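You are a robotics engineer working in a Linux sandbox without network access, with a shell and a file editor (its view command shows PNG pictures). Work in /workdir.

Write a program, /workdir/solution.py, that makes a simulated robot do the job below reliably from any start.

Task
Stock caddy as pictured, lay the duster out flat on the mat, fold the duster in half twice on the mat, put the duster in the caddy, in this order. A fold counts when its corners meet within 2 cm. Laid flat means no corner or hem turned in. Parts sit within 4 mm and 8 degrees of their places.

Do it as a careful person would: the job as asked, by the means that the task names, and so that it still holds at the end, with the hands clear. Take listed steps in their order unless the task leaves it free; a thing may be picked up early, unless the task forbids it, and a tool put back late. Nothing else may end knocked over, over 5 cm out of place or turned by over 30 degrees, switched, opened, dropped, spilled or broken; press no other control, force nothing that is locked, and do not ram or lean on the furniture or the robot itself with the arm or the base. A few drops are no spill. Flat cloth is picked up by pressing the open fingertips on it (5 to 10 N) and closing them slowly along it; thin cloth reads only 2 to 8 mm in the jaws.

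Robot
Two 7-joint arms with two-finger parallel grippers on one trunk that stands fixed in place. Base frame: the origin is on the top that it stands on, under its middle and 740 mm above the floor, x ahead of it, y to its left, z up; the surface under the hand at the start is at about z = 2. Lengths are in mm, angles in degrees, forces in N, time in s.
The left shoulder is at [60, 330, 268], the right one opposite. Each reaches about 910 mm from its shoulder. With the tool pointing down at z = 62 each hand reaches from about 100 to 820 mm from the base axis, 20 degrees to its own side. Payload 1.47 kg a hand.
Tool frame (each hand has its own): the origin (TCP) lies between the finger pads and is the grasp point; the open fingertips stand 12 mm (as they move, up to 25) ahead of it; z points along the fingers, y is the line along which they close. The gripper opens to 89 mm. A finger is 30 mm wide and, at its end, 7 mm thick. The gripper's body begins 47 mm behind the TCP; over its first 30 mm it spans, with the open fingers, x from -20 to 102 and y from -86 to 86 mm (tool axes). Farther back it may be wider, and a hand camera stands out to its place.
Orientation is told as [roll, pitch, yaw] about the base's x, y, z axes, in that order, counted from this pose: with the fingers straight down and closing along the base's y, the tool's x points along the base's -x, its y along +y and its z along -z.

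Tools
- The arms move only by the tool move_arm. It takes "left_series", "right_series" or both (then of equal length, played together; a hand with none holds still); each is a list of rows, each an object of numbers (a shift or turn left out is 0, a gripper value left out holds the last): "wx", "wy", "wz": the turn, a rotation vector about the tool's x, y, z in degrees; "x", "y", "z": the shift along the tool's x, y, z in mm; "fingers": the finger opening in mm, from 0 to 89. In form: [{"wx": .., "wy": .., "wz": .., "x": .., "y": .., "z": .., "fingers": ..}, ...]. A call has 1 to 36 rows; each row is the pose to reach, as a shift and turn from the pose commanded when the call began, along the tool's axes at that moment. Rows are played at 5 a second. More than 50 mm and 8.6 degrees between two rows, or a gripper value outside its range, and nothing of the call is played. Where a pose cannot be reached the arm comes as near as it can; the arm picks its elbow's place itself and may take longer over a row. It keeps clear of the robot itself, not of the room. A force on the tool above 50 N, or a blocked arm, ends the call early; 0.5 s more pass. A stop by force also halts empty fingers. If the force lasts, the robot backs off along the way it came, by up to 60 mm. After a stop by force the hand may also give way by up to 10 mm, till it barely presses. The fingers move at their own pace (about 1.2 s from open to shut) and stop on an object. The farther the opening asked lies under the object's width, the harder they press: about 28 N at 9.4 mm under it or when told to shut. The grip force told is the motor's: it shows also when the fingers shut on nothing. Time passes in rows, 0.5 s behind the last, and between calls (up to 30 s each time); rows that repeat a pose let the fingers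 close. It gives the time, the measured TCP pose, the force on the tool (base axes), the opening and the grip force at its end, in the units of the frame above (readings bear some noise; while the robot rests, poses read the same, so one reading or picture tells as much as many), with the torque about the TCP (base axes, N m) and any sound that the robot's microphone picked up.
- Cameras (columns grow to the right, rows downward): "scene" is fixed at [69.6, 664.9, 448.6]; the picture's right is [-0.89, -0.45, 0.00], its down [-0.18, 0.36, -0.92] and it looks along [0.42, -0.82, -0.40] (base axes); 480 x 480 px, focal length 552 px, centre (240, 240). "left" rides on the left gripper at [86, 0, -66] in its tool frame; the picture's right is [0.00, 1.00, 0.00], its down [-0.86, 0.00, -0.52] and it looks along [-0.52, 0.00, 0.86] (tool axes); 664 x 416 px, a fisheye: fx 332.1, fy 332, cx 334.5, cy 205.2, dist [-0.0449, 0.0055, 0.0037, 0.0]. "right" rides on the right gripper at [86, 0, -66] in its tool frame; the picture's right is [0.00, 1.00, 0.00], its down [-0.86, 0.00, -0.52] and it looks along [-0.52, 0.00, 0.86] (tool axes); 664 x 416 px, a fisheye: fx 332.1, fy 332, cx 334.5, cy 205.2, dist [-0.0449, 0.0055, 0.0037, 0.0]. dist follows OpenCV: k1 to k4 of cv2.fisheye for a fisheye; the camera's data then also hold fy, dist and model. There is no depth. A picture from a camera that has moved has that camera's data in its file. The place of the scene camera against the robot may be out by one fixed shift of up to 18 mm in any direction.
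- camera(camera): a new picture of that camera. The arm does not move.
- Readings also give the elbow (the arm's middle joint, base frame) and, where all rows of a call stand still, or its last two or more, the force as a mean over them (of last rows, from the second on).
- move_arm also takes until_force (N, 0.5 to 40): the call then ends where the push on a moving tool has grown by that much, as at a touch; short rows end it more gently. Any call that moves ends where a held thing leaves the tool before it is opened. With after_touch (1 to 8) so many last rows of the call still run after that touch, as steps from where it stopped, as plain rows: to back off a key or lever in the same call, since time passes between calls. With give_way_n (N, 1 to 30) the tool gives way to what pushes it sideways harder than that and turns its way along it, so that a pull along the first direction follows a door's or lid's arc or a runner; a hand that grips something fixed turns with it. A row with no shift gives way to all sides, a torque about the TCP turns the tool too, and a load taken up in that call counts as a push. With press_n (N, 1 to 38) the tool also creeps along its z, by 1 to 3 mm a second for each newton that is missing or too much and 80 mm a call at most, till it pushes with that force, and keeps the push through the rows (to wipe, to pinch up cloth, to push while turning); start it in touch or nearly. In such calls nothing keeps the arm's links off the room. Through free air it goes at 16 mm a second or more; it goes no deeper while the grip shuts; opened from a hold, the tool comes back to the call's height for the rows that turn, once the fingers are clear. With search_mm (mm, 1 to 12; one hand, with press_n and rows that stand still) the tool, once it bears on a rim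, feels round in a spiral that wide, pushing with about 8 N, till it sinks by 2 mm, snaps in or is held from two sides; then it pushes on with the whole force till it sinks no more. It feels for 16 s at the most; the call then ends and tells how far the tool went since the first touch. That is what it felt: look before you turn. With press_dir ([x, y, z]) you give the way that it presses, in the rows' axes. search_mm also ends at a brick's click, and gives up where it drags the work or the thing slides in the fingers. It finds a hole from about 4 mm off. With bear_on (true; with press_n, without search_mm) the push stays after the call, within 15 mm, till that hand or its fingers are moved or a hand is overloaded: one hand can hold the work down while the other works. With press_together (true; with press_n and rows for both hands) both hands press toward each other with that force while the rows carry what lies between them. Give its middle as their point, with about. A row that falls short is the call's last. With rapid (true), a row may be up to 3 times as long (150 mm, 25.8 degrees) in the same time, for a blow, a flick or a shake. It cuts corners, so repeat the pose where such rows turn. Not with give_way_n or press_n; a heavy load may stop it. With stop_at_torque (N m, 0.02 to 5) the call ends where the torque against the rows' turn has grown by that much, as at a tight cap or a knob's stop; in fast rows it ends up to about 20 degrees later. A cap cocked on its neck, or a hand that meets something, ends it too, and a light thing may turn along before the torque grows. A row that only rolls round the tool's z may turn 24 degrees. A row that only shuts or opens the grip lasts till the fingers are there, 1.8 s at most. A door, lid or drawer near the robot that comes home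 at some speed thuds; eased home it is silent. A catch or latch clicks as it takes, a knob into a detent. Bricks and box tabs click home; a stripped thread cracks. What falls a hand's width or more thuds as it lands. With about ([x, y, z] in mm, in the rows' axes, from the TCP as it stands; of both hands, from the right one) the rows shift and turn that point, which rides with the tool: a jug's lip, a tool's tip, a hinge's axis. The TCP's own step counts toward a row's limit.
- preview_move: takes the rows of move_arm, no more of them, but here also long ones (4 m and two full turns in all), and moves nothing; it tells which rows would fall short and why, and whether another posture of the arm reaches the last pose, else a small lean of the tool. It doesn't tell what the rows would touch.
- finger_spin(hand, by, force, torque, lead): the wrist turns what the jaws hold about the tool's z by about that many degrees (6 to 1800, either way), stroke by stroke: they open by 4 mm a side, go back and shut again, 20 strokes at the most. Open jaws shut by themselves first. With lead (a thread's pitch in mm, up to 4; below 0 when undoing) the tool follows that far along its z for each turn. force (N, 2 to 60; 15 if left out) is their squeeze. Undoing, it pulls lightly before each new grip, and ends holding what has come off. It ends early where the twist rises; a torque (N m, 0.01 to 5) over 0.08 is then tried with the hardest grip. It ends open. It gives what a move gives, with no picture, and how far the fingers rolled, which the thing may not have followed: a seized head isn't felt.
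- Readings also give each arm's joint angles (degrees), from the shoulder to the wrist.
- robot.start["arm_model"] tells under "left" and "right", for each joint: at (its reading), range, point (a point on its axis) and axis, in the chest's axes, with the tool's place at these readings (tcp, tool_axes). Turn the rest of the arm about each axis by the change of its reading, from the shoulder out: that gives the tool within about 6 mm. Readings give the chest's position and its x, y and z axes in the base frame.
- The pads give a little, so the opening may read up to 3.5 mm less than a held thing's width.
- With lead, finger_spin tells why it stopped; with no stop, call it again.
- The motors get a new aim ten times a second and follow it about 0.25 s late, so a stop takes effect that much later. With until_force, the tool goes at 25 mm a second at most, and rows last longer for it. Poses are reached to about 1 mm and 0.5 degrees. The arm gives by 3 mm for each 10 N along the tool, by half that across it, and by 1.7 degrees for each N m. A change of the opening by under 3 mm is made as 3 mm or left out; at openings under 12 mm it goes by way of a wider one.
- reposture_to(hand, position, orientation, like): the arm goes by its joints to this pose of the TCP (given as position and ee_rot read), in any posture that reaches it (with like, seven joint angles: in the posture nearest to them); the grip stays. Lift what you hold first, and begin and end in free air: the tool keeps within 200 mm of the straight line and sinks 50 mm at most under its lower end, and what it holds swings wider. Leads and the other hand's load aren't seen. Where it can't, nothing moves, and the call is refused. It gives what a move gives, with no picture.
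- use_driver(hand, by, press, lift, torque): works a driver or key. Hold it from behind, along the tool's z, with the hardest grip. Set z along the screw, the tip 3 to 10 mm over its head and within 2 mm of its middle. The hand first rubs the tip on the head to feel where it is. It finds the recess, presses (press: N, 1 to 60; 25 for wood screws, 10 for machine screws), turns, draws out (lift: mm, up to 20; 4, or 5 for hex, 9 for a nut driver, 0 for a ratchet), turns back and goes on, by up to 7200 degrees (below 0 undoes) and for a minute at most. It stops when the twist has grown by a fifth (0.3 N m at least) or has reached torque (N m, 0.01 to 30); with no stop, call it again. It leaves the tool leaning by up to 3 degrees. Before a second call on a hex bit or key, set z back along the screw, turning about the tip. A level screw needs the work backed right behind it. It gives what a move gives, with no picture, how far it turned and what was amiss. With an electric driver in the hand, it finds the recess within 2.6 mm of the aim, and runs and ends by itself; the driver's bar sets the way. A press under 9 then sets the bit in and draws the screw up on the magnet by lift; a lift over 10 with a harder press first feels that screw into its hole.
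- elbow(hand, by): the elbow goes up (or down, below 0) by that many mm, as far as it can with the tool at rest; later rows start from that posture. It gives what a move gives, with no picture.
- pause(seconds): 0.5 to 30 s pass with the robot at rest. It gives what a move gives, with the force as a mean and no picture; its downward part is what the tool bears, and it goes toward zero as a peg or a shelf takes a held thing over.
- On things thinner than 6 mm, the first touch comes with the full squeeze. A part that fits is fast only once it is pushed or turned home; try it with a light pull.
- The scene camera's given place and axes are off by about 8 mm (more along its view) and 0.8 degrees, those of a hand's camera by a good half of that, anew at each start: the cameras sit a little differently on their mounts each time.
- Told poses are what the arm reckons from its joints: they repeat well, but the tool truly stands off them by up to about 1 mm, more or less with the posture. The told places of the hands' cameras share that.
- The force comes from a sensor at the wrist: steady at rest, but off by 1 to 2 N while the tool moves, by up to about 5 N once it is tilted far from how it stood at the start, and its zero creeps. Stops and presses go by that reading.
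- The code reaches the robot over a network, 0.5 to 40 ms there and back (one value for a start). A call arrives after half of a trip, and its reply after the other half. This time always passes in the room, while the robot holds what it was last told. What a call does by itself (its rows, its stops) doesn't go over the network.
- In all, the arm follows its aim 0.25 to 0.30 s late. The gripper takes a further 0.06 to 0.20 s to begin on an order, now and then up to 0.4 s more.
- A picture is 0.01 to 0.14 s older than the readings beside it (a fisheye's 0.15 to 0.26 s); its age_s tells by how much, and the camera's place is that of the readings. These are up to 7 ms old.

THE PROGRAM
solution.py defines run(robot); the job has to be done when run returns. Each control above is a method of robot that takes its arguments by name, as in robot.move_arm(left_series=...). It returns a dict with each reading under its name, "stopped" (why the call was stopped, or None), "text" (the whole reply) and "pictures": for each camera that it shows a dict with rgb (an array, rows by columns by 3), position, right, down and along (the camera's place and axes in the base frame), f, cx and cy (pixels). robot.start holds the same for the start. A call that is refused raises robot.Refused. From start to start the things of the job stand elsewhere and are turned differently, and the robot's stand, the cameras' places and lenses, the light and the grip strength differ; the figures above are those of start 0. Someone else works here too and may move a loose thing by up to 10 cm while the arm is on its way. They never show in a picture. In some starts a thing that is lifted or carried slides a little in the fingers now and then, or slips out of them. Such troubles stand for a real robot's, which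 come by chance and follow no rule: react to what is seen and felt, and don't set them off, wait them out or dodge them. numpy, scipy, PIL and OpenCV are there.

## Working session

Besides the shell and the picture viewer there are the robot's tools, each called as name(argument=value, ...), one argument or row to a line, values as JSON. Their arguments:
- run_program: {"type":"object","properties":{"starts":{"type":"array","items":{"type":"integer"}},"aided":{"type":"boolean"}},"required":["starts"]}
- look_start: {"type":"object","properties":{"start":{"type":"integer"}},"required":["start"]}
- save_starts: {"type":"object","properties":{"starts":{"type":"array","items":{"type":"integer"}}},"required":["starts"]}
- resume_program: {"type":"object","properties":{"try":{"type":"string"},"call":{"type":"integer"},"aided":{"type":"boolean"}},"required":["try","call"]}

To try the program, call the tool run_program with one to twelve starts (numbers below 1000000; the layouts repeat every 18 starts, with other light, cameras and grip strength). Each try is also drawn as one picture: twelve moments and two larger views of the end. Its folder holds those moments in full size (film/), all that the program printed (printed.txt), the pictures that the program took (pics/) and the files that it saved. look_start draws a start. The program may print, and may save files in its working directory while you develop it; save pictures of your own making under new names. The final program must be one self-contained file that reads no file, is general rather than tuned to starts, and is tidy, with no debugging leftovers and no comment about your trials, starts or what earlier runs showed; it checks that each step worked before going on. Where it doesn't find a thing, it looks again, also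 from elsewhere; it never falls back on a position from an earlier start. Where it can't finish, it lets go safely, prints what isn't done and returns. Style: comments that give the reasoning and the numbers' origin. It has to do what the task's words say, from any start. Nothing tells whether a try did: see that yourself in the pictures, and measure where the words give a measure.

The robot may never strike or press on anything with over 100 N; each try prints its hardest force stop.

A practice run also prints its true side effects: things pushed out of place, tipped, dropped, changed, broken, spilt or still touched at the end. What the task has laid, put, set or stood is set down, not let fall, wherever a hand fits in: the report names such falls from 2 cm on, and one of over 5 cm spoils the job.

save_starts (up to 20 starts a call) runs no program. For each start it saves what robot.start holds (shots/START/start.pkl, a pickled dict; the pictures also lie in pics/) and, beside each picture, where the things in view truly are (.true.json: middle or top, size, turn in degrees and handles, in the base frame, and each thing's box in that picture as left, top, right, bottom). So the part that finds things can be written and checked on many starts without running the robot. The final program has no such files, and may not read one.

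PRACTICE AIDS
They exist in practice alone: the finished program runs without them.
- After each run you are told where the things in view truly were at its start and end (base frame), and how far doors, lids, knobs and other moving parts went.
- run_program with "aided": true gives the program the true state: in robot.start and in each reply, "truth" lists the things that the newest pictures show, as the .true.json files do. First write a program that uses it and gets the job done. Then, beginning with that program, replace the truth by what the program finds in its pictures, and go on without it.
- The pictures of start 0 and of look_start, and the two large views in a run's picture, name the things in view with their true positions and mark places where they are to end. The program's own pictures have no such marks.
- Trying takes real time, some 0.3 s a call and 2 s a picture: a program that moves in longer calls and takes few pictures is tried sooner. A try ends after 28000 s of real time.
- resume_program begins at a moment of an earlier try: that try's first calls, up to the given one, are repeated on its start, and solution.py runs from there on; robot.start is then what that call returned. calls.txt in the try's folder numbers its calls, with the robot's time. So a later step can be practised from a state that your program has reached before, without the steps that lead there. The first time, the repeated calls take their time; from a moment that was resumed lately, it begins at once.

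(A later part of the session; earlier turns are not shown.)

View /workdir/start0/pics/000_scene.png

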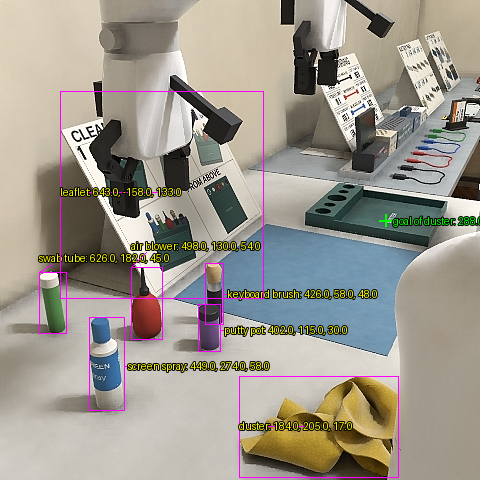

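```bash
cd /workdir; for r in 06[3-9] 07[0-9]; do for d in runs/${r}_start11; do echo "== $d"; grep -av "squared\|level\|False\|True\|clock\|^\[ *[0-9]*\] start\|gathered" $d/log.txt | sed -E 's/^\[ *[0-9]+\] //; s/ AB / AB/; s/ (DC|AD|BC|AC|BD) / \1/g' | cut -c1-150 | tail -n +2; done; done 2>/dev/null | tail -120
```

```text
CRASH Traceback (most recent call last):
  File "solution.py", line 2324, in run
    try: drive(robot)
         ~~~~~^^^^^^^
  File "solution.py", line 2421, in drive
    O,fw,t=swing(b,f,a,s,X=121)
           ~~~~~^^^^^^^^^^^^^^^
  File "solution.py", line 2377, in swing
    a.set_fingers(["right"],20.); f.rise(["right"]); pw(a,'released'); spread(a)
                                  ~~~~~~^^^^^^^^^^^
  File "solution.py", line 1636, in rise
    self.arms.go_both({h: [self.arms.aim[h].at_z(max(CLEAR_Z, self.arms.aim[h].position[2]))] for h in hands})
    ~~~~~~~~~~~~~~~~~^^^^^^^^^^^^^^^^^^^^^^^^^^^^^^^^^^^^^^^^^^^^^^^^^^^^^^^^^^^^^^^^^^^^^^^^^^^^^^^^^^^^^^^^^
  File "solution.py", line 274, in go_both
    raise Trouble(f"{' and '.join(paths)} hand did not arrive: {self.stopped or 'out of reach'}")
<run_path>.Trouble: right hand did not arrive: out of reach

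== runs/073_start11
pinched [2.5] from [13.7] t 604 [[202,-136,7],[210,-136,7],[482,-142,5],[473,-144,4]] AB271 DC272 AD8 BC9 AC280 BD263 top 19 0.49 open 88.9 2.5
P [117.04 -19.86]
down t 614 [[199,-132,2],[210,-136,2],[201,-137,8],[201,-127,10]] AB10 DC11 AD12 BC10 AC8 BD15 top 26 0.27 open 88.9 2.5
released t 616 [[199,-132,2],[210,-136,2],[201,-137,8],[201,-127,11]] AB10 DC11 AD12 BC10 AC8 BD16 top 20 0.27 open 88.9 19.4
SPREAD 16 xy 13
  PACK 2 [2. 3.] 0.984
edge [243.97  -1.63]
lean 4.2 drop 3.7
to 0 pin [246.35 -38.96   7.26] T [-0.14  0.12 -0.03] t=634.8 right [246.3, -30.1, 30.7] [12.9, 0.2, 179.8] F [3.1, 2.1, 8.1] open 6.8 22.8 q [38, 9, 
shut t 636 [[196,-134,2],[206,-137,2],[199,-137,9],[198,-129,11]] AB10 DC10 AD10 BC8 AC8 BD14 top 44 0.23 open 88.9 5.8
hung t 642 [[186,-217,52],[197,-207,47],[192,-230,59],[199,-227,57]] AB17 DC26 AD16 BC8 AC16 BD22 top 183 0.09 open 88.9 5.0
low t 645 [[187,-176,2],[198,-166,3],[196,-187,4],[195,-180,7]] AB10 DC21 AD15 BC8 AC14 BD15 top 60 0.22 open 88.9 5.0
lower t 647 [[188,-157,3],[202,-161,3],[195,-158,10],[194,-153,11]] AB11 DC10 AD15 BC5 AC10 BD14 top 47 0.24 open 88.9 5.0
down t 648 [[189,-130,3],[203,-134,4],[194,-129,10],[193,-124,10]] AB10 DC12 AD15 BC5 AC9 BD15 top 46 0.23 open 88.9 5.8
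released t 650 [[189,-130,2],[203,-135,3],[194,-130,9],[193,-125,10]] AB10 DC12 AD15 BC5 AC9 BD16 top 28 0.26 open 88.9 21.6
SPREAD 16 xy 15
  PACK 2 [2. 4.] 0.975
== runs/074_start11
spine drop 2.3 t 602 [[211,-124,8],[219,-125,7],[490,-135,5],[479,-131,5]] AB268 DC271 AD8 BC12 AC279 BD260 top 25 0.46 open 88.9 3.2
let go t 614 [[209,-121,2],[219,-125,2],[205,-145,2],[244,-125,8]] AB36 DC24 AD11 BC44 AC24 BD26 top 34 0.28 open 88.9 22.0
LOOK 0.26 t 623 [[209,-121,2],[219,-125,2],[205,-145,2],[244,-125,8]] AB36 DC24 AD11 BC44 AC24 BD26 top 34 0.28 open 88.9 22.0
  PACK 2 [ 8. 13.] 0.899 [ 7. 14. 21.  8.] SPREAD 44 xy 44
relocate [ 1.93  0.77 -0.04]
STOW (1, 1, 5, 10, 14) [{'r': ([240, -2, 26], -177, array([-4., -0.]))}, {'r': ([289, -474, 270], -180, array([0., 0.]))}, {'r': ([272, -412, 38], -18
spine drop 3.8 t 650 [[212,-124,2],[222,-127,2],[210,-148,2],[248,-126,8]] AB37 DC24 AD10 BC44 AC24 BD27 top 33 0.24 open 88.9 4.0
lifted t 654 [[191,-79,145],[205,-31,131],[188,-84,129],[231,-73,143]] AB40 DC56 AD52 BC47 AC17 BD51 top 260 0.09 open 88.9 3.6
hung t 662 [[220,-567,55],[239,-518,39],[216,-574,39],[259,-566,53]] AB39 DC61 AD55 BC46 AC18 BD54 top 170 0.09 open 88.9 3.6
low t 665 [[230,-532,8],[243,-521,5],[227,-572,5],[264,-554,11]] AB41 DC53 AD17 BC42 AC40 BD40 top 51 0.22 open 88.9 3.6
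let go t 668 [[228,-514,11],[246,-520,11],[223,-538,5],[265,-517,16]] AB37 DC30 AD19 BC48 AC25 BD20 top 37 0.26 open 88.9 21.6
LOOK 0.26 t 674 [[228,-514,11],[246,-520,12],[223,-538,5],[265,-517,16]] AB37 DC30 AD19 BC48 AC25 BD20 top 37 0.26 open 88.9 88.9
  PACK 2 [4. 7.] 0.951 [ 3. 10.  9.  7.] SPREAD 48 xy 47
== runs/075_start11
pinched [2.5] from [13.3] t 600 [[203,-135,8],[211,-136,7],[482,-143,5],[473,-145,4]] AB270 DC271 AD8 BC9 AC279 BD262 top 20 0.5 open 88.9 2.5
let go t 612 [[200,-132,2],[209,-134,2],[199,-137,7],[199,-127,10]] AB9 DC12 AD9 BC10 AC7 BD15 top 20 0.27 open 88.9 21.6
LOOK 0.25 t 622 [[200,-132,2],[209,-134,2],[199,-137,7],[199,-127,10]] AB9 DC12 AD9 BC10 AC7 BD15 top 20 0.27 open 88.9 21.6
  PACK 2 [0. 1.] 0.987 [3. 4. 4. 5.] SPREAD 15 xy 12
relocate [1.37 0.4  0.28]
STOW (1, -1, 15, 0, 14) [{'r': ([242, -12, 26], -180, array([-4.,  0.]))}, {'r': ([288, -475, 270], -359, array([0., 0.]))}, {'r': ([316, -541, 38], -
spine drop 3.7 t 647 [[204,-140,2],[214,-142,2],[206,-145,6],[203,-136,9]] AB8 DC9 AD10 BC10 AC7 BD14 top 36 0.22 open 88.9 3.6
lifted t 650 [[199,-71,134],[217,-71,117],[196,-82,138],[199,-81,138]] AB11 DC32 AD25 BC3 AC12 BD29 top 273 0.08 open 88.9 3.6
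hung t 660 [[370,-386,48],[354,-385,28],[371,-377,50],[370,-379,50]] AB7 DC29 AD26 BC2 AC9 BD28 top 180 0.08 open 88.9 3.6
low t 663 [[368,-397,13],[354,-395,5],[362,-381,5],[367,-393,16]] AB5 DC16 AD16 BC17 AC19 BD17 top 56 0.22 open 88.9 3.6
let go t 667 [[371,-432,9],[356,-413,13],[367,-425,11],[370,-431,12]] AB3 DC16 AD25 BC7 AC8 BD23 top 34 0.26 open 88.9 21.6
LOOK 0.26 t 673 [[371,-432,9],[356,-413,13],[367,-425,11],[370,-431,12]] AB3 DC16 AD25 BC7 AC8 BD23 top 34 0.26 open 88.9 88.9
  PACK 2 [ 4. 12.] 0.929 [ 4. 16. 13. 16.] SPREAD 25 xy 24
== runs/076_start11
pinched [2.5] from [13.0] t 604 [[202,-136,7],[211,-137,6],[481,-143,5],[472,-144,4]] AB270 DC270 AD9 BC9 AC279 BD261 top 19 0.49 open 88.9 2.5
let go t 616 [[198,-131,2],[210,-136,2],[201,-137,8],[201,-127,10]] AB9 DC11 AD13 BC10 AC9 BD15 top 20 0.27 open 88.9 21.6
LOOK 0.25 t 626 [[198,-131,2],[210,-136,2],[201,-137,8],[201,-127,10]] AB9 DC11 AD13 BC10 AC9 BD15 top 20 0.27 open 88.9 21.6
  PACK 2 [0. 0.] 0.991 [4. 3. 3. 5.] SPREAD 15 xy 13
CRASH Traceback (most recent call last):
  File "solution.py", line 2386, in run
    try: drive(robot)
         ~~~~~^^^^^^^
  File "solution.py", line 2421, in drive
    s=f.stow(s); f.is_pack(s,2); log(f.in_tray(s))
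  File "solution.py", line 2297, in stow
    raise Trouble("there is no room to lay the duster in the caddy")
<run_path>.Trouble: there is no room to lay the duster in the caddy

== runs/077_start11
pinched [2.5] from [13.3] t 604 [[202,-136,7],[210,-136,6],[482,-142,5],[472,-144,4]] AB270 DC272 AD8 BC10 AC280 BD262 top 19 0.49 open 88.9 2.5
let go t 616 [[196,-129,3],[209,-135,3],[201,-136,9],[202,-126,11]] AB10 DC10 AD14 BC10 AC10 BD14 top 21 0.27 open 88.9 21.6
LOOK 0.25 t 626 [[196,-129,3],[209,-135,3],[201,-136,9],[202,-126,11]] AB10 DC10 AD14 BC10 AC10 BD14 top 21 0.27 open 88.9 21.6
  PACK 2 [0. 1.] 0.982 [4. 4. 3. 6.] SPREAD 14 xy 14
STOW (1, 1, 0, 14, 38) [{'r': ([224, -8, 27], -180, array([-5.,  0.]))}, {'r': ([287, -475, 270], -179, array([0., 0.]))}, {'r': ([255, -421, 39], -17
 t=642.6 right [224.6, -17.8, 30.7] [7.9, 0.4, 179.7] F [0.4, 2.1, 4.1] open 13.0 1.2 q [46, 6, 17, 146, -10, 34, 72] 
pinched [4.3] from [13.0] t 650 [[195,-128,2],[208,-134,2],[199,-133,8],[200,-126,8]] AB8 DC11 AD14 BC7 AC9 BD13 top 34 0.24 open 88.9 4.3
lifted t 653 [[193,-72,135],[198,-74,123],[192,-85,139],[195,-84,141]] AB14 DC20 AD13 BC4 AC14 BD21 top 271 0.1 open 88.9 4.3
hung t 662 [[224,-584,60],[230,-586,48],[223,-597,64],[226,-596,66]] AB14 DC21 AD14 BC4 AC14 BD21 top 196 0.1 open 88.9 4.3
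low t 665 [[218,-572,5],[231,-579,9],[222,-576,8],[224,-572,8]] AB7 DC10 AD15 BC4 AC6 BD10 top 54 0.15 open 88.9 4.3
let go t 669 [[232,-529,5],[267,-542,5],[226,-532,6],[234,-528,7]] AB3 DC42 AD37 BC9 AC7 BD36 top 45 0.17 open 88.9 21.6
LOOK 0.17 t 674 [[232,-529,5],[267,-542,5],[226,-532,6],[234,-528,7]] AB3 DC42 AD37 BC9 AC7 BD36 top 45 0.17 open 88.9 88.9
  PACK 2 [-31.  23.] 0.753 [12. 48. 10. 24.] SPREAD 42 xy 42
== runs/078_start11
pinched [2.5] from [13.0] t 604 [[202,-136,8],[211,-136,7],[483,-142,5],[474,-143,4]] AB272 DC272 AD9 BC9 AC281 BD263 top 19 0.49 open 88.9 2.5
let go t 616 [[200,-132,2],[210,-136,2],[200,-137,8],[200,-127,10]] AB9 DC12 AD11 BC10 AC8 BD16 top 20 0.27 open 88.9 21.6
LOOK 0.25 t 626 [[200,-132,2],[210,-136,2],[200,-137,8],[200,-127,10]] AB9 DC12 AD11 BC10 AC8 BD16 top 20 0.27 open 88.9 21.6
  PACK 2 [0. 1.] 0.987 [3. 3. 3. 5.] SPREAD 16 xy 13
STOW (1, -1, 15, 0, 14) [{'r': ([254, -9, 27], -180, array([-5.,  0.]))}, {'r': ([287, -475, 270], -359, array([0., 0.]))}, {'r': ([303, -559, 38], -3
pinched [2.5] from [13.7] t 647 [[200,-136,2],[211,-140,2],[196,-134,9],[200,-131,8]] AB8 DC18 AD12 BC5 AC8 BD15 top 28 0.25 open 88.9 2.5
let go t 649 [[200,-137,2],[211,-140,2],[199,-136,9],[200,-131,9]] AB9 DC14 AD11 BC5 AC7 BD16 top 22 0.26 open 88.9 21.6
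pinched [2.5] from [13.0] t 662 [[200,-140,2],[211,-142,3],[198,-134,11],[199,-134,9]] AB9 DC17 AD11 BC2 AC11 BD16 top 26 0.24 open 88.9 2.5
lifted t 666 [[301,-52,24],[310,-49,31],[202,-87,134],[202,-70,128]] AB145 DC154 AD12 BC18 AC152 BD147 top 262 0.12 open 88.9 2.5
hung t 675 [[260,-441,5],[241,-441,7],[352,-371,59],[346,-396,50]] AB107 DC141 AD19 BC27 AC128 BD122 top 187 0.14 open 88.9 2.5
low t 678 [[260,-441,5],[242,-441,7],[361,-401,5],[348,-429,5]] AB89 DC126 AD18 BC31 AC109 BD107 top 53 0.23 open 88.9 2.5
let go t 682 [[256,-439,5],[236,-431,5],[359,-445,5],[354,-448,5]] AB98 DC124 AD22 BC6 AC103 BD119 top 54 0.24 open 88.9 22.3
LOOK 0.24 t 688 [[256,-439,5],[236,-431,5],[359,-445,5],[354,-448,5]] AB98 DC124 AD22 BC6 AC103 BD119 top 54 0.24 open 88.9 88.9
  PACK 2 [ 3. 58.] 0.651 [24. 52. 10. 61.] SPREAD 124 xy 124
== runs/079_start11
pinched [2.9] from [12.2] t 604 [[202,-136,7],[211,-137,7],[481,-143,5],[472,-144,4]] AB270 DC270 AD9 BC9 AC279 BD261 top 19 0.49 open 88.9 2.9
let go t 616 [[196,-129,3],[209,-135,3],[200,-136,9],[201,-128,10]] AB9 DC11 AD14 BC8 AC10 BD13 top 20 0.27 open 88.9 22.0
LOOK 0.25 t 625 [[196,-129,3],[209,-135,3],[200,-136,9],[201,-128,10]] AB9 DC11 AD14 BC8 AC10 BD13 top 20 0.27 open 88.9 22.0
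  PACK 2 [0. 1.] 0.984 [4. 3. 3. 5.] SPREAD 14 xy 14
STOW (1, -1, 15, 0, 14) [{'r': ([247, -12, 26], -180, array([-4.,  0.]))}, {'r': ([287, -475, 270], -359, array([0., 0.]))}, {'r': ([309, -541, 38], -
spine drop 3.6 t 646 [[190,-126,2],[202,-132,2],[192,-132,10],[194,-126,9]] AB8 DC13 AD13 BC6 AC10 BD12 top 36 0.22 open 88.9 3.6
lifted t 650 [[171,-73,157],[198,-79,127],[169,-83,160],[176,-83,157]] AB11 DC44 AD41 BC8 AC11 BD37 top 277 0.08 open 88.9 3.2
hung t 659 [[372,-404,54],[352,-397,20],[383,-389,65],[378,-389,64]] AB19 DC55 AD40 BC5 AC22 BD52 top 184 0.09 open 88.9 3.2
low t 662 [[369,-423,5],[350,-410,5],[372,-411,5],[371,-412,11]] AB13 DC22 AD23 BC6 AC12 BD22 top 59 0.21 open 88.9 3.2
let go t 666 [[377,-445,5],[350,-414,15],[383,-446,5],[381,-450,5]] AB6 DC47 AD42 BC4 AC6 BD49 top 32 0.28 open 88.9 22.3
LOOK 0.28 t 672 [[377,-445,5],[350,-414,15],[383,-446,5],[381,-450,5]] AB6 DC47 AD42 BC4 AC6 BD49 top 32 0.28 open 88.9 88.9
  PACK 2 [12. 24.] 0.872 [16. 33. 11. 18.] SPREAD 49 xy 48
```

```bash
cd /workdir; for d in runs/06[0-2]_start*; do if grep -aq "STOW\|REHEARSE" $d/log.txt; then echo "== $d"; grep -a -B3 -A9 "STOW\|REHEARSE" $d/log.txt | grep -av "squared\|level\|relocate" | sed -E 's/^\[ *[0-9]+\] //; s/ AB / AB/; s/ (DC|AD|BC|AC|BD) / \1/g' | cut -c1-160 | head -30; fi; done 2>/dev/null | head -90; ls runs | grep -v "^06\|^07" | tail -30
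```

```text
== runs/062_start1
LOOK 0.25 t 1010 [[308,-229,8],[337,-222,4],[331,-239,2],[325,-232,21]] AB22 DC18 AD30 BC21 AC26 BD23 top 21 0.27 open 88.8 22.5
    False [132. 133. 127. 138.] [12.  7.  9. 10.] 7.9 SSS. [ 385. -170.   -3.] [145. 139.] [0.5, 1.2, 1.3, 1.6]
  PACK 2 [2. 8.] 0.95
REHEARSE -1
  spine tips from 4.5 to 4.0 T [ 0.13  0.11 -0.01] t=1027.0 right [433.3, -171.8, 28.6] [2.0, -0.2, 87.3] F [1.0, -1.0, 5.1] open 16.8 2.1 q [18, 11, 4, 141, 0,
pinched [9.7] from [16.8] t 1030 [[303,-226,8],[332,-221,5],[327,-237,2],[323,-227,23]] AB25 DC17 AD30 BC24 AC27 BD21 top 26 0.25 open 88.8 9.7
hung t 1037 [[285,-196,6],[326,-201,11],[291,-241,22],[255,-186,26]] AB37 DC54 AD42 BC66 AC48 BD74 top 152 0.14 open 88.8 8.8
down t 1041 [[290,-194,6],[331,-194,12],[307,-236,2],[325,-214,34]] AB49 DC49 AD41 BC43 AC45 BD30 top 51 0.23 open 88.8 9.2
released t 1043 [[290,-193,6],[331,-194,12],[307,-236,2],[324,-213,33]] AB48 DC49 AD41 BC42 AC46 BD29 top 48 0.24 open 88.8 38.0
LOOK 0.23 t 1053 [[290,-193,6],[331,-194,12],[307,-236,2],[324,-213,33]] AB48 DC49 AD41 BC42 AC46 BD29 top 48 0.24 open 88.8 38.0
    False [123. 118. 113. 116.] [13. 14. 40. 21.] 19.9 .S.S [ 366. -169.    0.] [147. 132.] [1.4, 1.4, 2.1, 3.1, 3.9]
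  PACK 2 [-5. 10.] 0.878
STOW (-1, -90, 15, 0, 6) [{'r': ([426, -171, 27], -270, array([-0.,  2.]))}, {'r': ([289, -574, 290], -360, array([0., 0.]))}, {'r': ([289, -620, 38], -360, arr
  spine tips from 4.5 to 3.8 T [ 0.15  0.12 -0.01] t=1073.3 right [414.9, -171.0, 28.4] [1.9, -0.1, 90.0] F [0.3, -0.6, 5.7] open 16.4 0.7 q [19, 9, 4, 144, 0, 
pinched [2.3] from [16.4] t 1076 [[288,-192,7],[327,-193,12],[303,-235,3],[322,-212,33]] AB47 DC49 AD39 BC42 AC46 BD29 top 52 0.21 open 88.8 2.3
TROUBLE the fingers missed the pack's spine
LOOK 0.21 t 1090 [[288,-193,7],[325,-192,13],[300,-234,4],[316,-209,36]] AB43 DC50 AD37 BC44 AC43 BD30 top 48 0.23 open 88.8 40.3
    False [126. 114. 114. 112.] [10.  7. 37. 17.] 18.1 SS.S [ 359. -170.   -3.] [135. 132.] [1.1, 1.6, 2.0, 2.8, 3.8]
  PACK 2 [-5. -2.] 0.879
REDO
LOOK 0.22 t 1093 [[288,-193,7],[325,-192,13],[300,-234,4],[316,-209,36]] AB43 DC50 AD37 BC44 AC43 BD30 top 48 0.23 open 88.8 40.3
    False [127. 114. 116. 115.] [10.  8. 38. 16.] 19.0 SS.S [ 359. -170.   -3.] [138. 134.] [0.7, 1.5, 2.0, 2.8, 4.0]
== runs/062_start11
LOOK 0.25 t 1230 [[313,-159,2],[336,-167,8],[320,-167,8],[318,-166,7]] AB10 DC16 AD25 BC2 AC12 BD18 top 21 0.27 open 88.9 21.6
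    False [133. 136. 133. 135.] [2. 7. 4. 9.] 4.8 SSSS [ 388. -101.   -1.] [142. 137.] [0.4, 0.5, 0.9, 1.3]
  PACK 2 [-0.  5.] 0.975
REHEARSE 1
  spine tips from 5.2 to 4.8 T [-0.06  0.27  0.  ] t=1253.6 right [432.2, -101.2, 29.4] [-1.9, 0.2, -90.8] F [0.9, 0.3, 6.6] open 14.4 0.9 q [30, 15, 0, 134, 1,
pinched [9.7] from [14.4] t 1256 [[310,-159,2],[332,-167,7],[320,-167,8],[316,-166,6]] AB10 DC12 AD24 BC5 AC14 BD16 top 26 0.24 open 88.9 9.7
hung t 1264 [[338,-133,2],[299,-148,13],[240,-162,38],[321,-126,2]] AB18 DC66 AD43 BC96 AC108 BD33 top 155 0.13 open 88.9 9.7
down t 1268 [[356,-128,2],[381,-122,2],[334,-179,2],[324,-121,2]] AB33 DC74 AD26 BC59 AC56 BD57 top 39 0.26 open 88.9 9.7
released t 1270 [[356,-128,2],[381,-122,2],[338,-180,2],[324,-121,2]] AB33 DC72 AD26 BC61 AC55 BD57 top 40 0.27 open 88.9 38.2
LOOK 0.26 t 1280 [[356,-128,2],[381,-122,2],[337,-180,2],[324,-121,2]] AB33 DC73 AD26 BC60 AC55 BD57 top 40 0.27 open 88.9 38.2
    False [122. 137. 155. 105.] [11. 33. 13. 38.] 27.2 SS.. [374. -98.   2.] [141. 163.] [0.3, 1.7, 2.4, 2.8, 3.5]
  PACK 2 [ 4. 26.] 0.837
STOW (1, -90, 15, -8, 6) [{'r': ([431, -97, 27], -87, array([-0.,  2.]))}, {'r': ([289, -474, 290], -180, array([0., 0.]))}, {'r': ([281, -521, 38], -180, array
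  spine tips from 5.4 to 4.7 T [-0.07  0.21  0.  ] t=1310.1 right [419.1, -97.2, 29.3] [-1.8, 0.3, -88.1] F [2.9, 0.4, 5.3] open 15.5 1.0 q [14, 15, 17, 136, -6
pinched [2.5] from [15.5] t 1318 [[357,-130,2],[381,-122,2],[372,-194,2],[326,-121,2]] AB32 DC73 AD25 BC86 AC66 BD55 top 38 0.25 open 88.9 2.5
TROUBLE the fingers missed the pack's spine
LOOK 0.25 t 1332 [[357,-130,2],[381,-122,2],[368,-196,2],[326,-121,2]] AB32 DC75 AD25 BC86 AC67 BD55 top 38 0.27 open 88.9 39.6
    False [114. 126. 178.  90.] [26. 40. 23. 57.] 38.2 SS.. [ 371. -104.   10.] [144. 177.] [1.1, 1.2, 2.4, 4.0]
  PACK 2 [ 7. 40.] 0.743
REDO
LOOK 0.26 t 1335 [[357,-130,2],[381,-122,2],[368,-196,2],[326,-121,2]] AB32 DC75 AD25 BC86 AC67 BD55 top 38 0.27 open 88.9 39.6
    False [116. 128. 180.  92.] [26. 40. 23. 58.] 39.3 SS.. [ 371. -105.   10.] [146. 179.] [1.1, 1.2, 2.2, 4.6]
== runs/062_start13
LOOK 0.25 t 1133 [[342,-228,2],[328,-236,15],[326,-239,16],[346,-231,2]] AB5 DC4 AD21 BC26 AC24 BD23 top 26 0.26 open 88.8 22.1
    False [133. 135. 136. 131.] [6. 8. 3. 5.] 4.9 SSSS [ 391. -170.    2.] [138. 140.] [0.4, 0.6, 0.6, 0.8]
  PACK 2 [1. 3.] 0.97
REHEARSE -1
  spine tips from 5.6 to 5.3 T [ 0.14 -0.01 -0.02] t=1150.2 right [434.5, -168.0, 29.9] [1.8, -0.1, 91.6] F [0.3, -1.1, 4.6] open 14.7 2.3 q [15, 11, 7, 140, -1
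pinched [8.3] from [14.7] t 1153 [[343,-229,2],[330,-239,11],[332,-242,13],[348,-235,2]] AB8 DC4 AD19 BC21 AC20 BD21 top 32 0.22 open 88.8 8.3
hung t 1160 [[323,-213,2],[307,-210,2],[233,-220,39],[300,-235,18]] AB36 DC83 AD16 BC72 AC98 BD30 top 153 0.12 open 88.8 2.4
down t 1165 [[332,-211,2],[308,-209,2],[346,-250,2],[331,-214,9]] AB8 DC56 AD24 BC40 AC41 BD25 top 33 0.26 open 88.8 2.4
released t 1167 [[332,-211,2],[307,-209,2],[345,-251,2],[331,-214,9]] AB8 DC57 AD25 BC40 AC42 BD25 top 34 0.26 open 88.8 38.1
LOOK 0.25 t 1178 [[332,-211,2],[307,-209,2],[345,-251,2],[330,-214,9]] AB8 DC57 AD25 BC41 AC42 BD25 top 33 0.26 open 88.8 38.1
    False [101. 132. 117. 155.] [37. 36. 11. 39.] 28.5 SSSS [ 377. -172.    1.] [158. 155.] [0.6, 1.4, 1.4, 1.7, 2.4]
  PACK 2 [18. 21.] 0.762
STOW (-1, -90, 15, 0, 6) [{'r': ([427, -168, 27], -268, array([-0.,  2.]))}, {'r': ([290, -574, 290], -360, array([0., 0.]))}, {'r': ([290, -621, 38], -360, arr
  spine tips from 5.7 to 5.4 T [ 0.1  -0.06 -0.01] t=1198.1 right [415.5, -169.0, 30.0] [1.9, 0.1, 90.9] F [0.1, -1.4, 5.2] open 15.2 2.1 q [15, 9, 8, 144, -1, 
pinched [2.4] from [15.2] t 1205 [[335,-212,2],[286,-214,2],[354,-260,2],[325,-214,4]] AB10 DC82 AD49 BC54 AC52 BD39 top 38 0.26 open 88.8 2.4
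TROUBLE the fingers missed the pack's spine
LOOK 0.25 t 1219 [[334,-212,2],[282,-213,2],[350,-260,2],[323,-216,4]] AB12 DC83 AD52 BC52 AC51 BD41 top 34 0.27 open 88.8 39.7
    False [ 99. 130. 111. 165.] [57. 38. 10. 42.] 34.9 .SSS [ 371. -181.   -5.] [166. 156.] [0.2, 0.5, 1.7, 2.0, 3.3]
  PACK 2 [19. 29.] 0.721
REDO
LOOK 0.26 t 1222 [[334,-212,2],[282,-213,2],[350,-260,2],[323,-216,4]] AB12 DC83 AD52 BC52 AC51 BD41 top 34 0.27 open 88.8 39.7
    False [ 99. 131. 113. 167.] [58. 39. 11. 42.] 34.3 .SSS [ 370. -181.   -5.] [169. 159.] [0.2, 0.5, 1.4, 1.8, 2.4]
== runs/062_start2
LOOK 0.25 t 752 [[278,-220,2],[272,-219,9],[267,-219,8],[264,-208,4]] AB19 DC5 AD9 BC12 AC13 BD14 top 21 0.27 open 88.4 22.0
    False [135. 136. 130. 135.] [2. 4. 5. 8.] 4.1 SSSS [ 336. -152.    0.] [140. 138.] [0.5, 0.7, 0.9, 1.2]
  PACK 2 [1. 3.] 0.978
REHEARSE -1
  spine tips from 5.6 to 5.0 T [0.05 0.07 0.  ] t=771.5 right [382.4, -151.1, 29.6] [1.9, -0.2, 89.9] F [1.6, -0.3, 5.1] open 15.9 3.2 q [26, 5, 2, 148, 1, 27, 
pinched [4.4] from [15.9] t 779 [[268,-217,2],[262,-215,9],[258,-216,7],[256,-204,3]] AB18 DC5 AD9 BC13 AC11 BD14 top 26 0.25 open 88.4 4.4
hung t 786 [[245,-218,15],[217,-216,17],[220,-217,11],[233,-211,9]] AB15 DC7 AD28 BC14 AC25 BD19 top 151 0.07 open 88.4 4.0
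down t 790 [[270,-225,3],[254,-217,9],[251,-219,8],[253,-216,5]] AB19 DC4 AD19 BC5 AC21 BD4 top 25 0.24 open 88.4 4.0
released t 792 [[270,-225,3],[255,-217,9],[251,-219,8],[253,-216,5]] AB19 DC5 AD18 BC5 AC21 BD5 top 19 0.26 open 88.4 38.0
LOOK 0.25 t 802 [[270,-225,3],[255,-217,9],[251,-219,8],[253,-216,5]] AB19 DC5 AD18 BC5 AC21 BD5 top 19 0.26 open 88.4 38.0
    False [133. 136. 131. 136.] [5. 5. 3. 8.] 5.5 SSSS [ 322. -152.    1.] [140. 138.] [0.5, 0.7, 0.9, 1.7]
  PACK 2 [1. 3.] 0.97
STOW (-1, -90, 15, 0, 6) [{'r': ([378, -150, 27], -269, array([-0.,  2.]))}, {'r': ([239, -526, 290], -360, array([0., 0.]))}, {'r': ([239, -572, 38], -360, arr
  spine tips from 5.3 to 5.0 T [0.03 0.05 0.  ] t=822.5 right [366.4, -149.8, 29.6] [1.8, -0.2, 91.2] F [0.6, -0.8, 5.5] open 15.6 2.4 q [24, 3, 5, 151, 1, 26, 
pinched [4.0] from [15.6] t 826 [[262,-221,3],[253,-211,11],[245,-214,8],[246,-211,4]] AB19 DC9 AD16 BC5 AC19 BD10 top 33 0.23 open 88.4 4.0
lifted t 831 [[306,-224,149],[274,-202,161],[284,-207,144],[305,-217,142]] AB10 DC20 AD41 BC23 AC28 BD39 top 282 0.09 open 88.4 4.0
hung t 839 [[156,-457,56],[200,-407,64],[184,-416,49],[167,-452,48]] AB14 DC24 AD67 BC40 AC50 BD58 top 186 0.1 open 88.4 3.6
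down t 843 [[154,-465,5],[188,-462,13],[178,-447,14],[162,-455,9]] AB13 DC18 AD35 BC19 AC31 BD27 top 37 0.24 open 88.4 3.6
released t 845 [[154,-465,5],[189,-461,13],[178,-447,14],[162,-455,8]] AB13 DC18 AD36 BC19 AC31 BD28 top 32 0.27 open 88.4 37.6
LOOK 0.26 t 852 [[154,-465,5],[189,-460,13],[178,-447,14],[162,-455,8]] AB13 DC17 AD36 BC19 AC31 BD28 top 32 0.27 open 88.4 88.8
049_start5
049_start6
049_start9
050_start5
051_start11
052_start11
053_start11
054_start0
054_start2
054_start4
054_start6
054_start8
054_start9
055_start4
056_start4
057_start4
058_start4
059_start1
059_start10
059_start11
059_start12
059_start13
059_start2
059_start3
059_start5
059_start6
059_start7
059_start8
059_start9
080_start11
```

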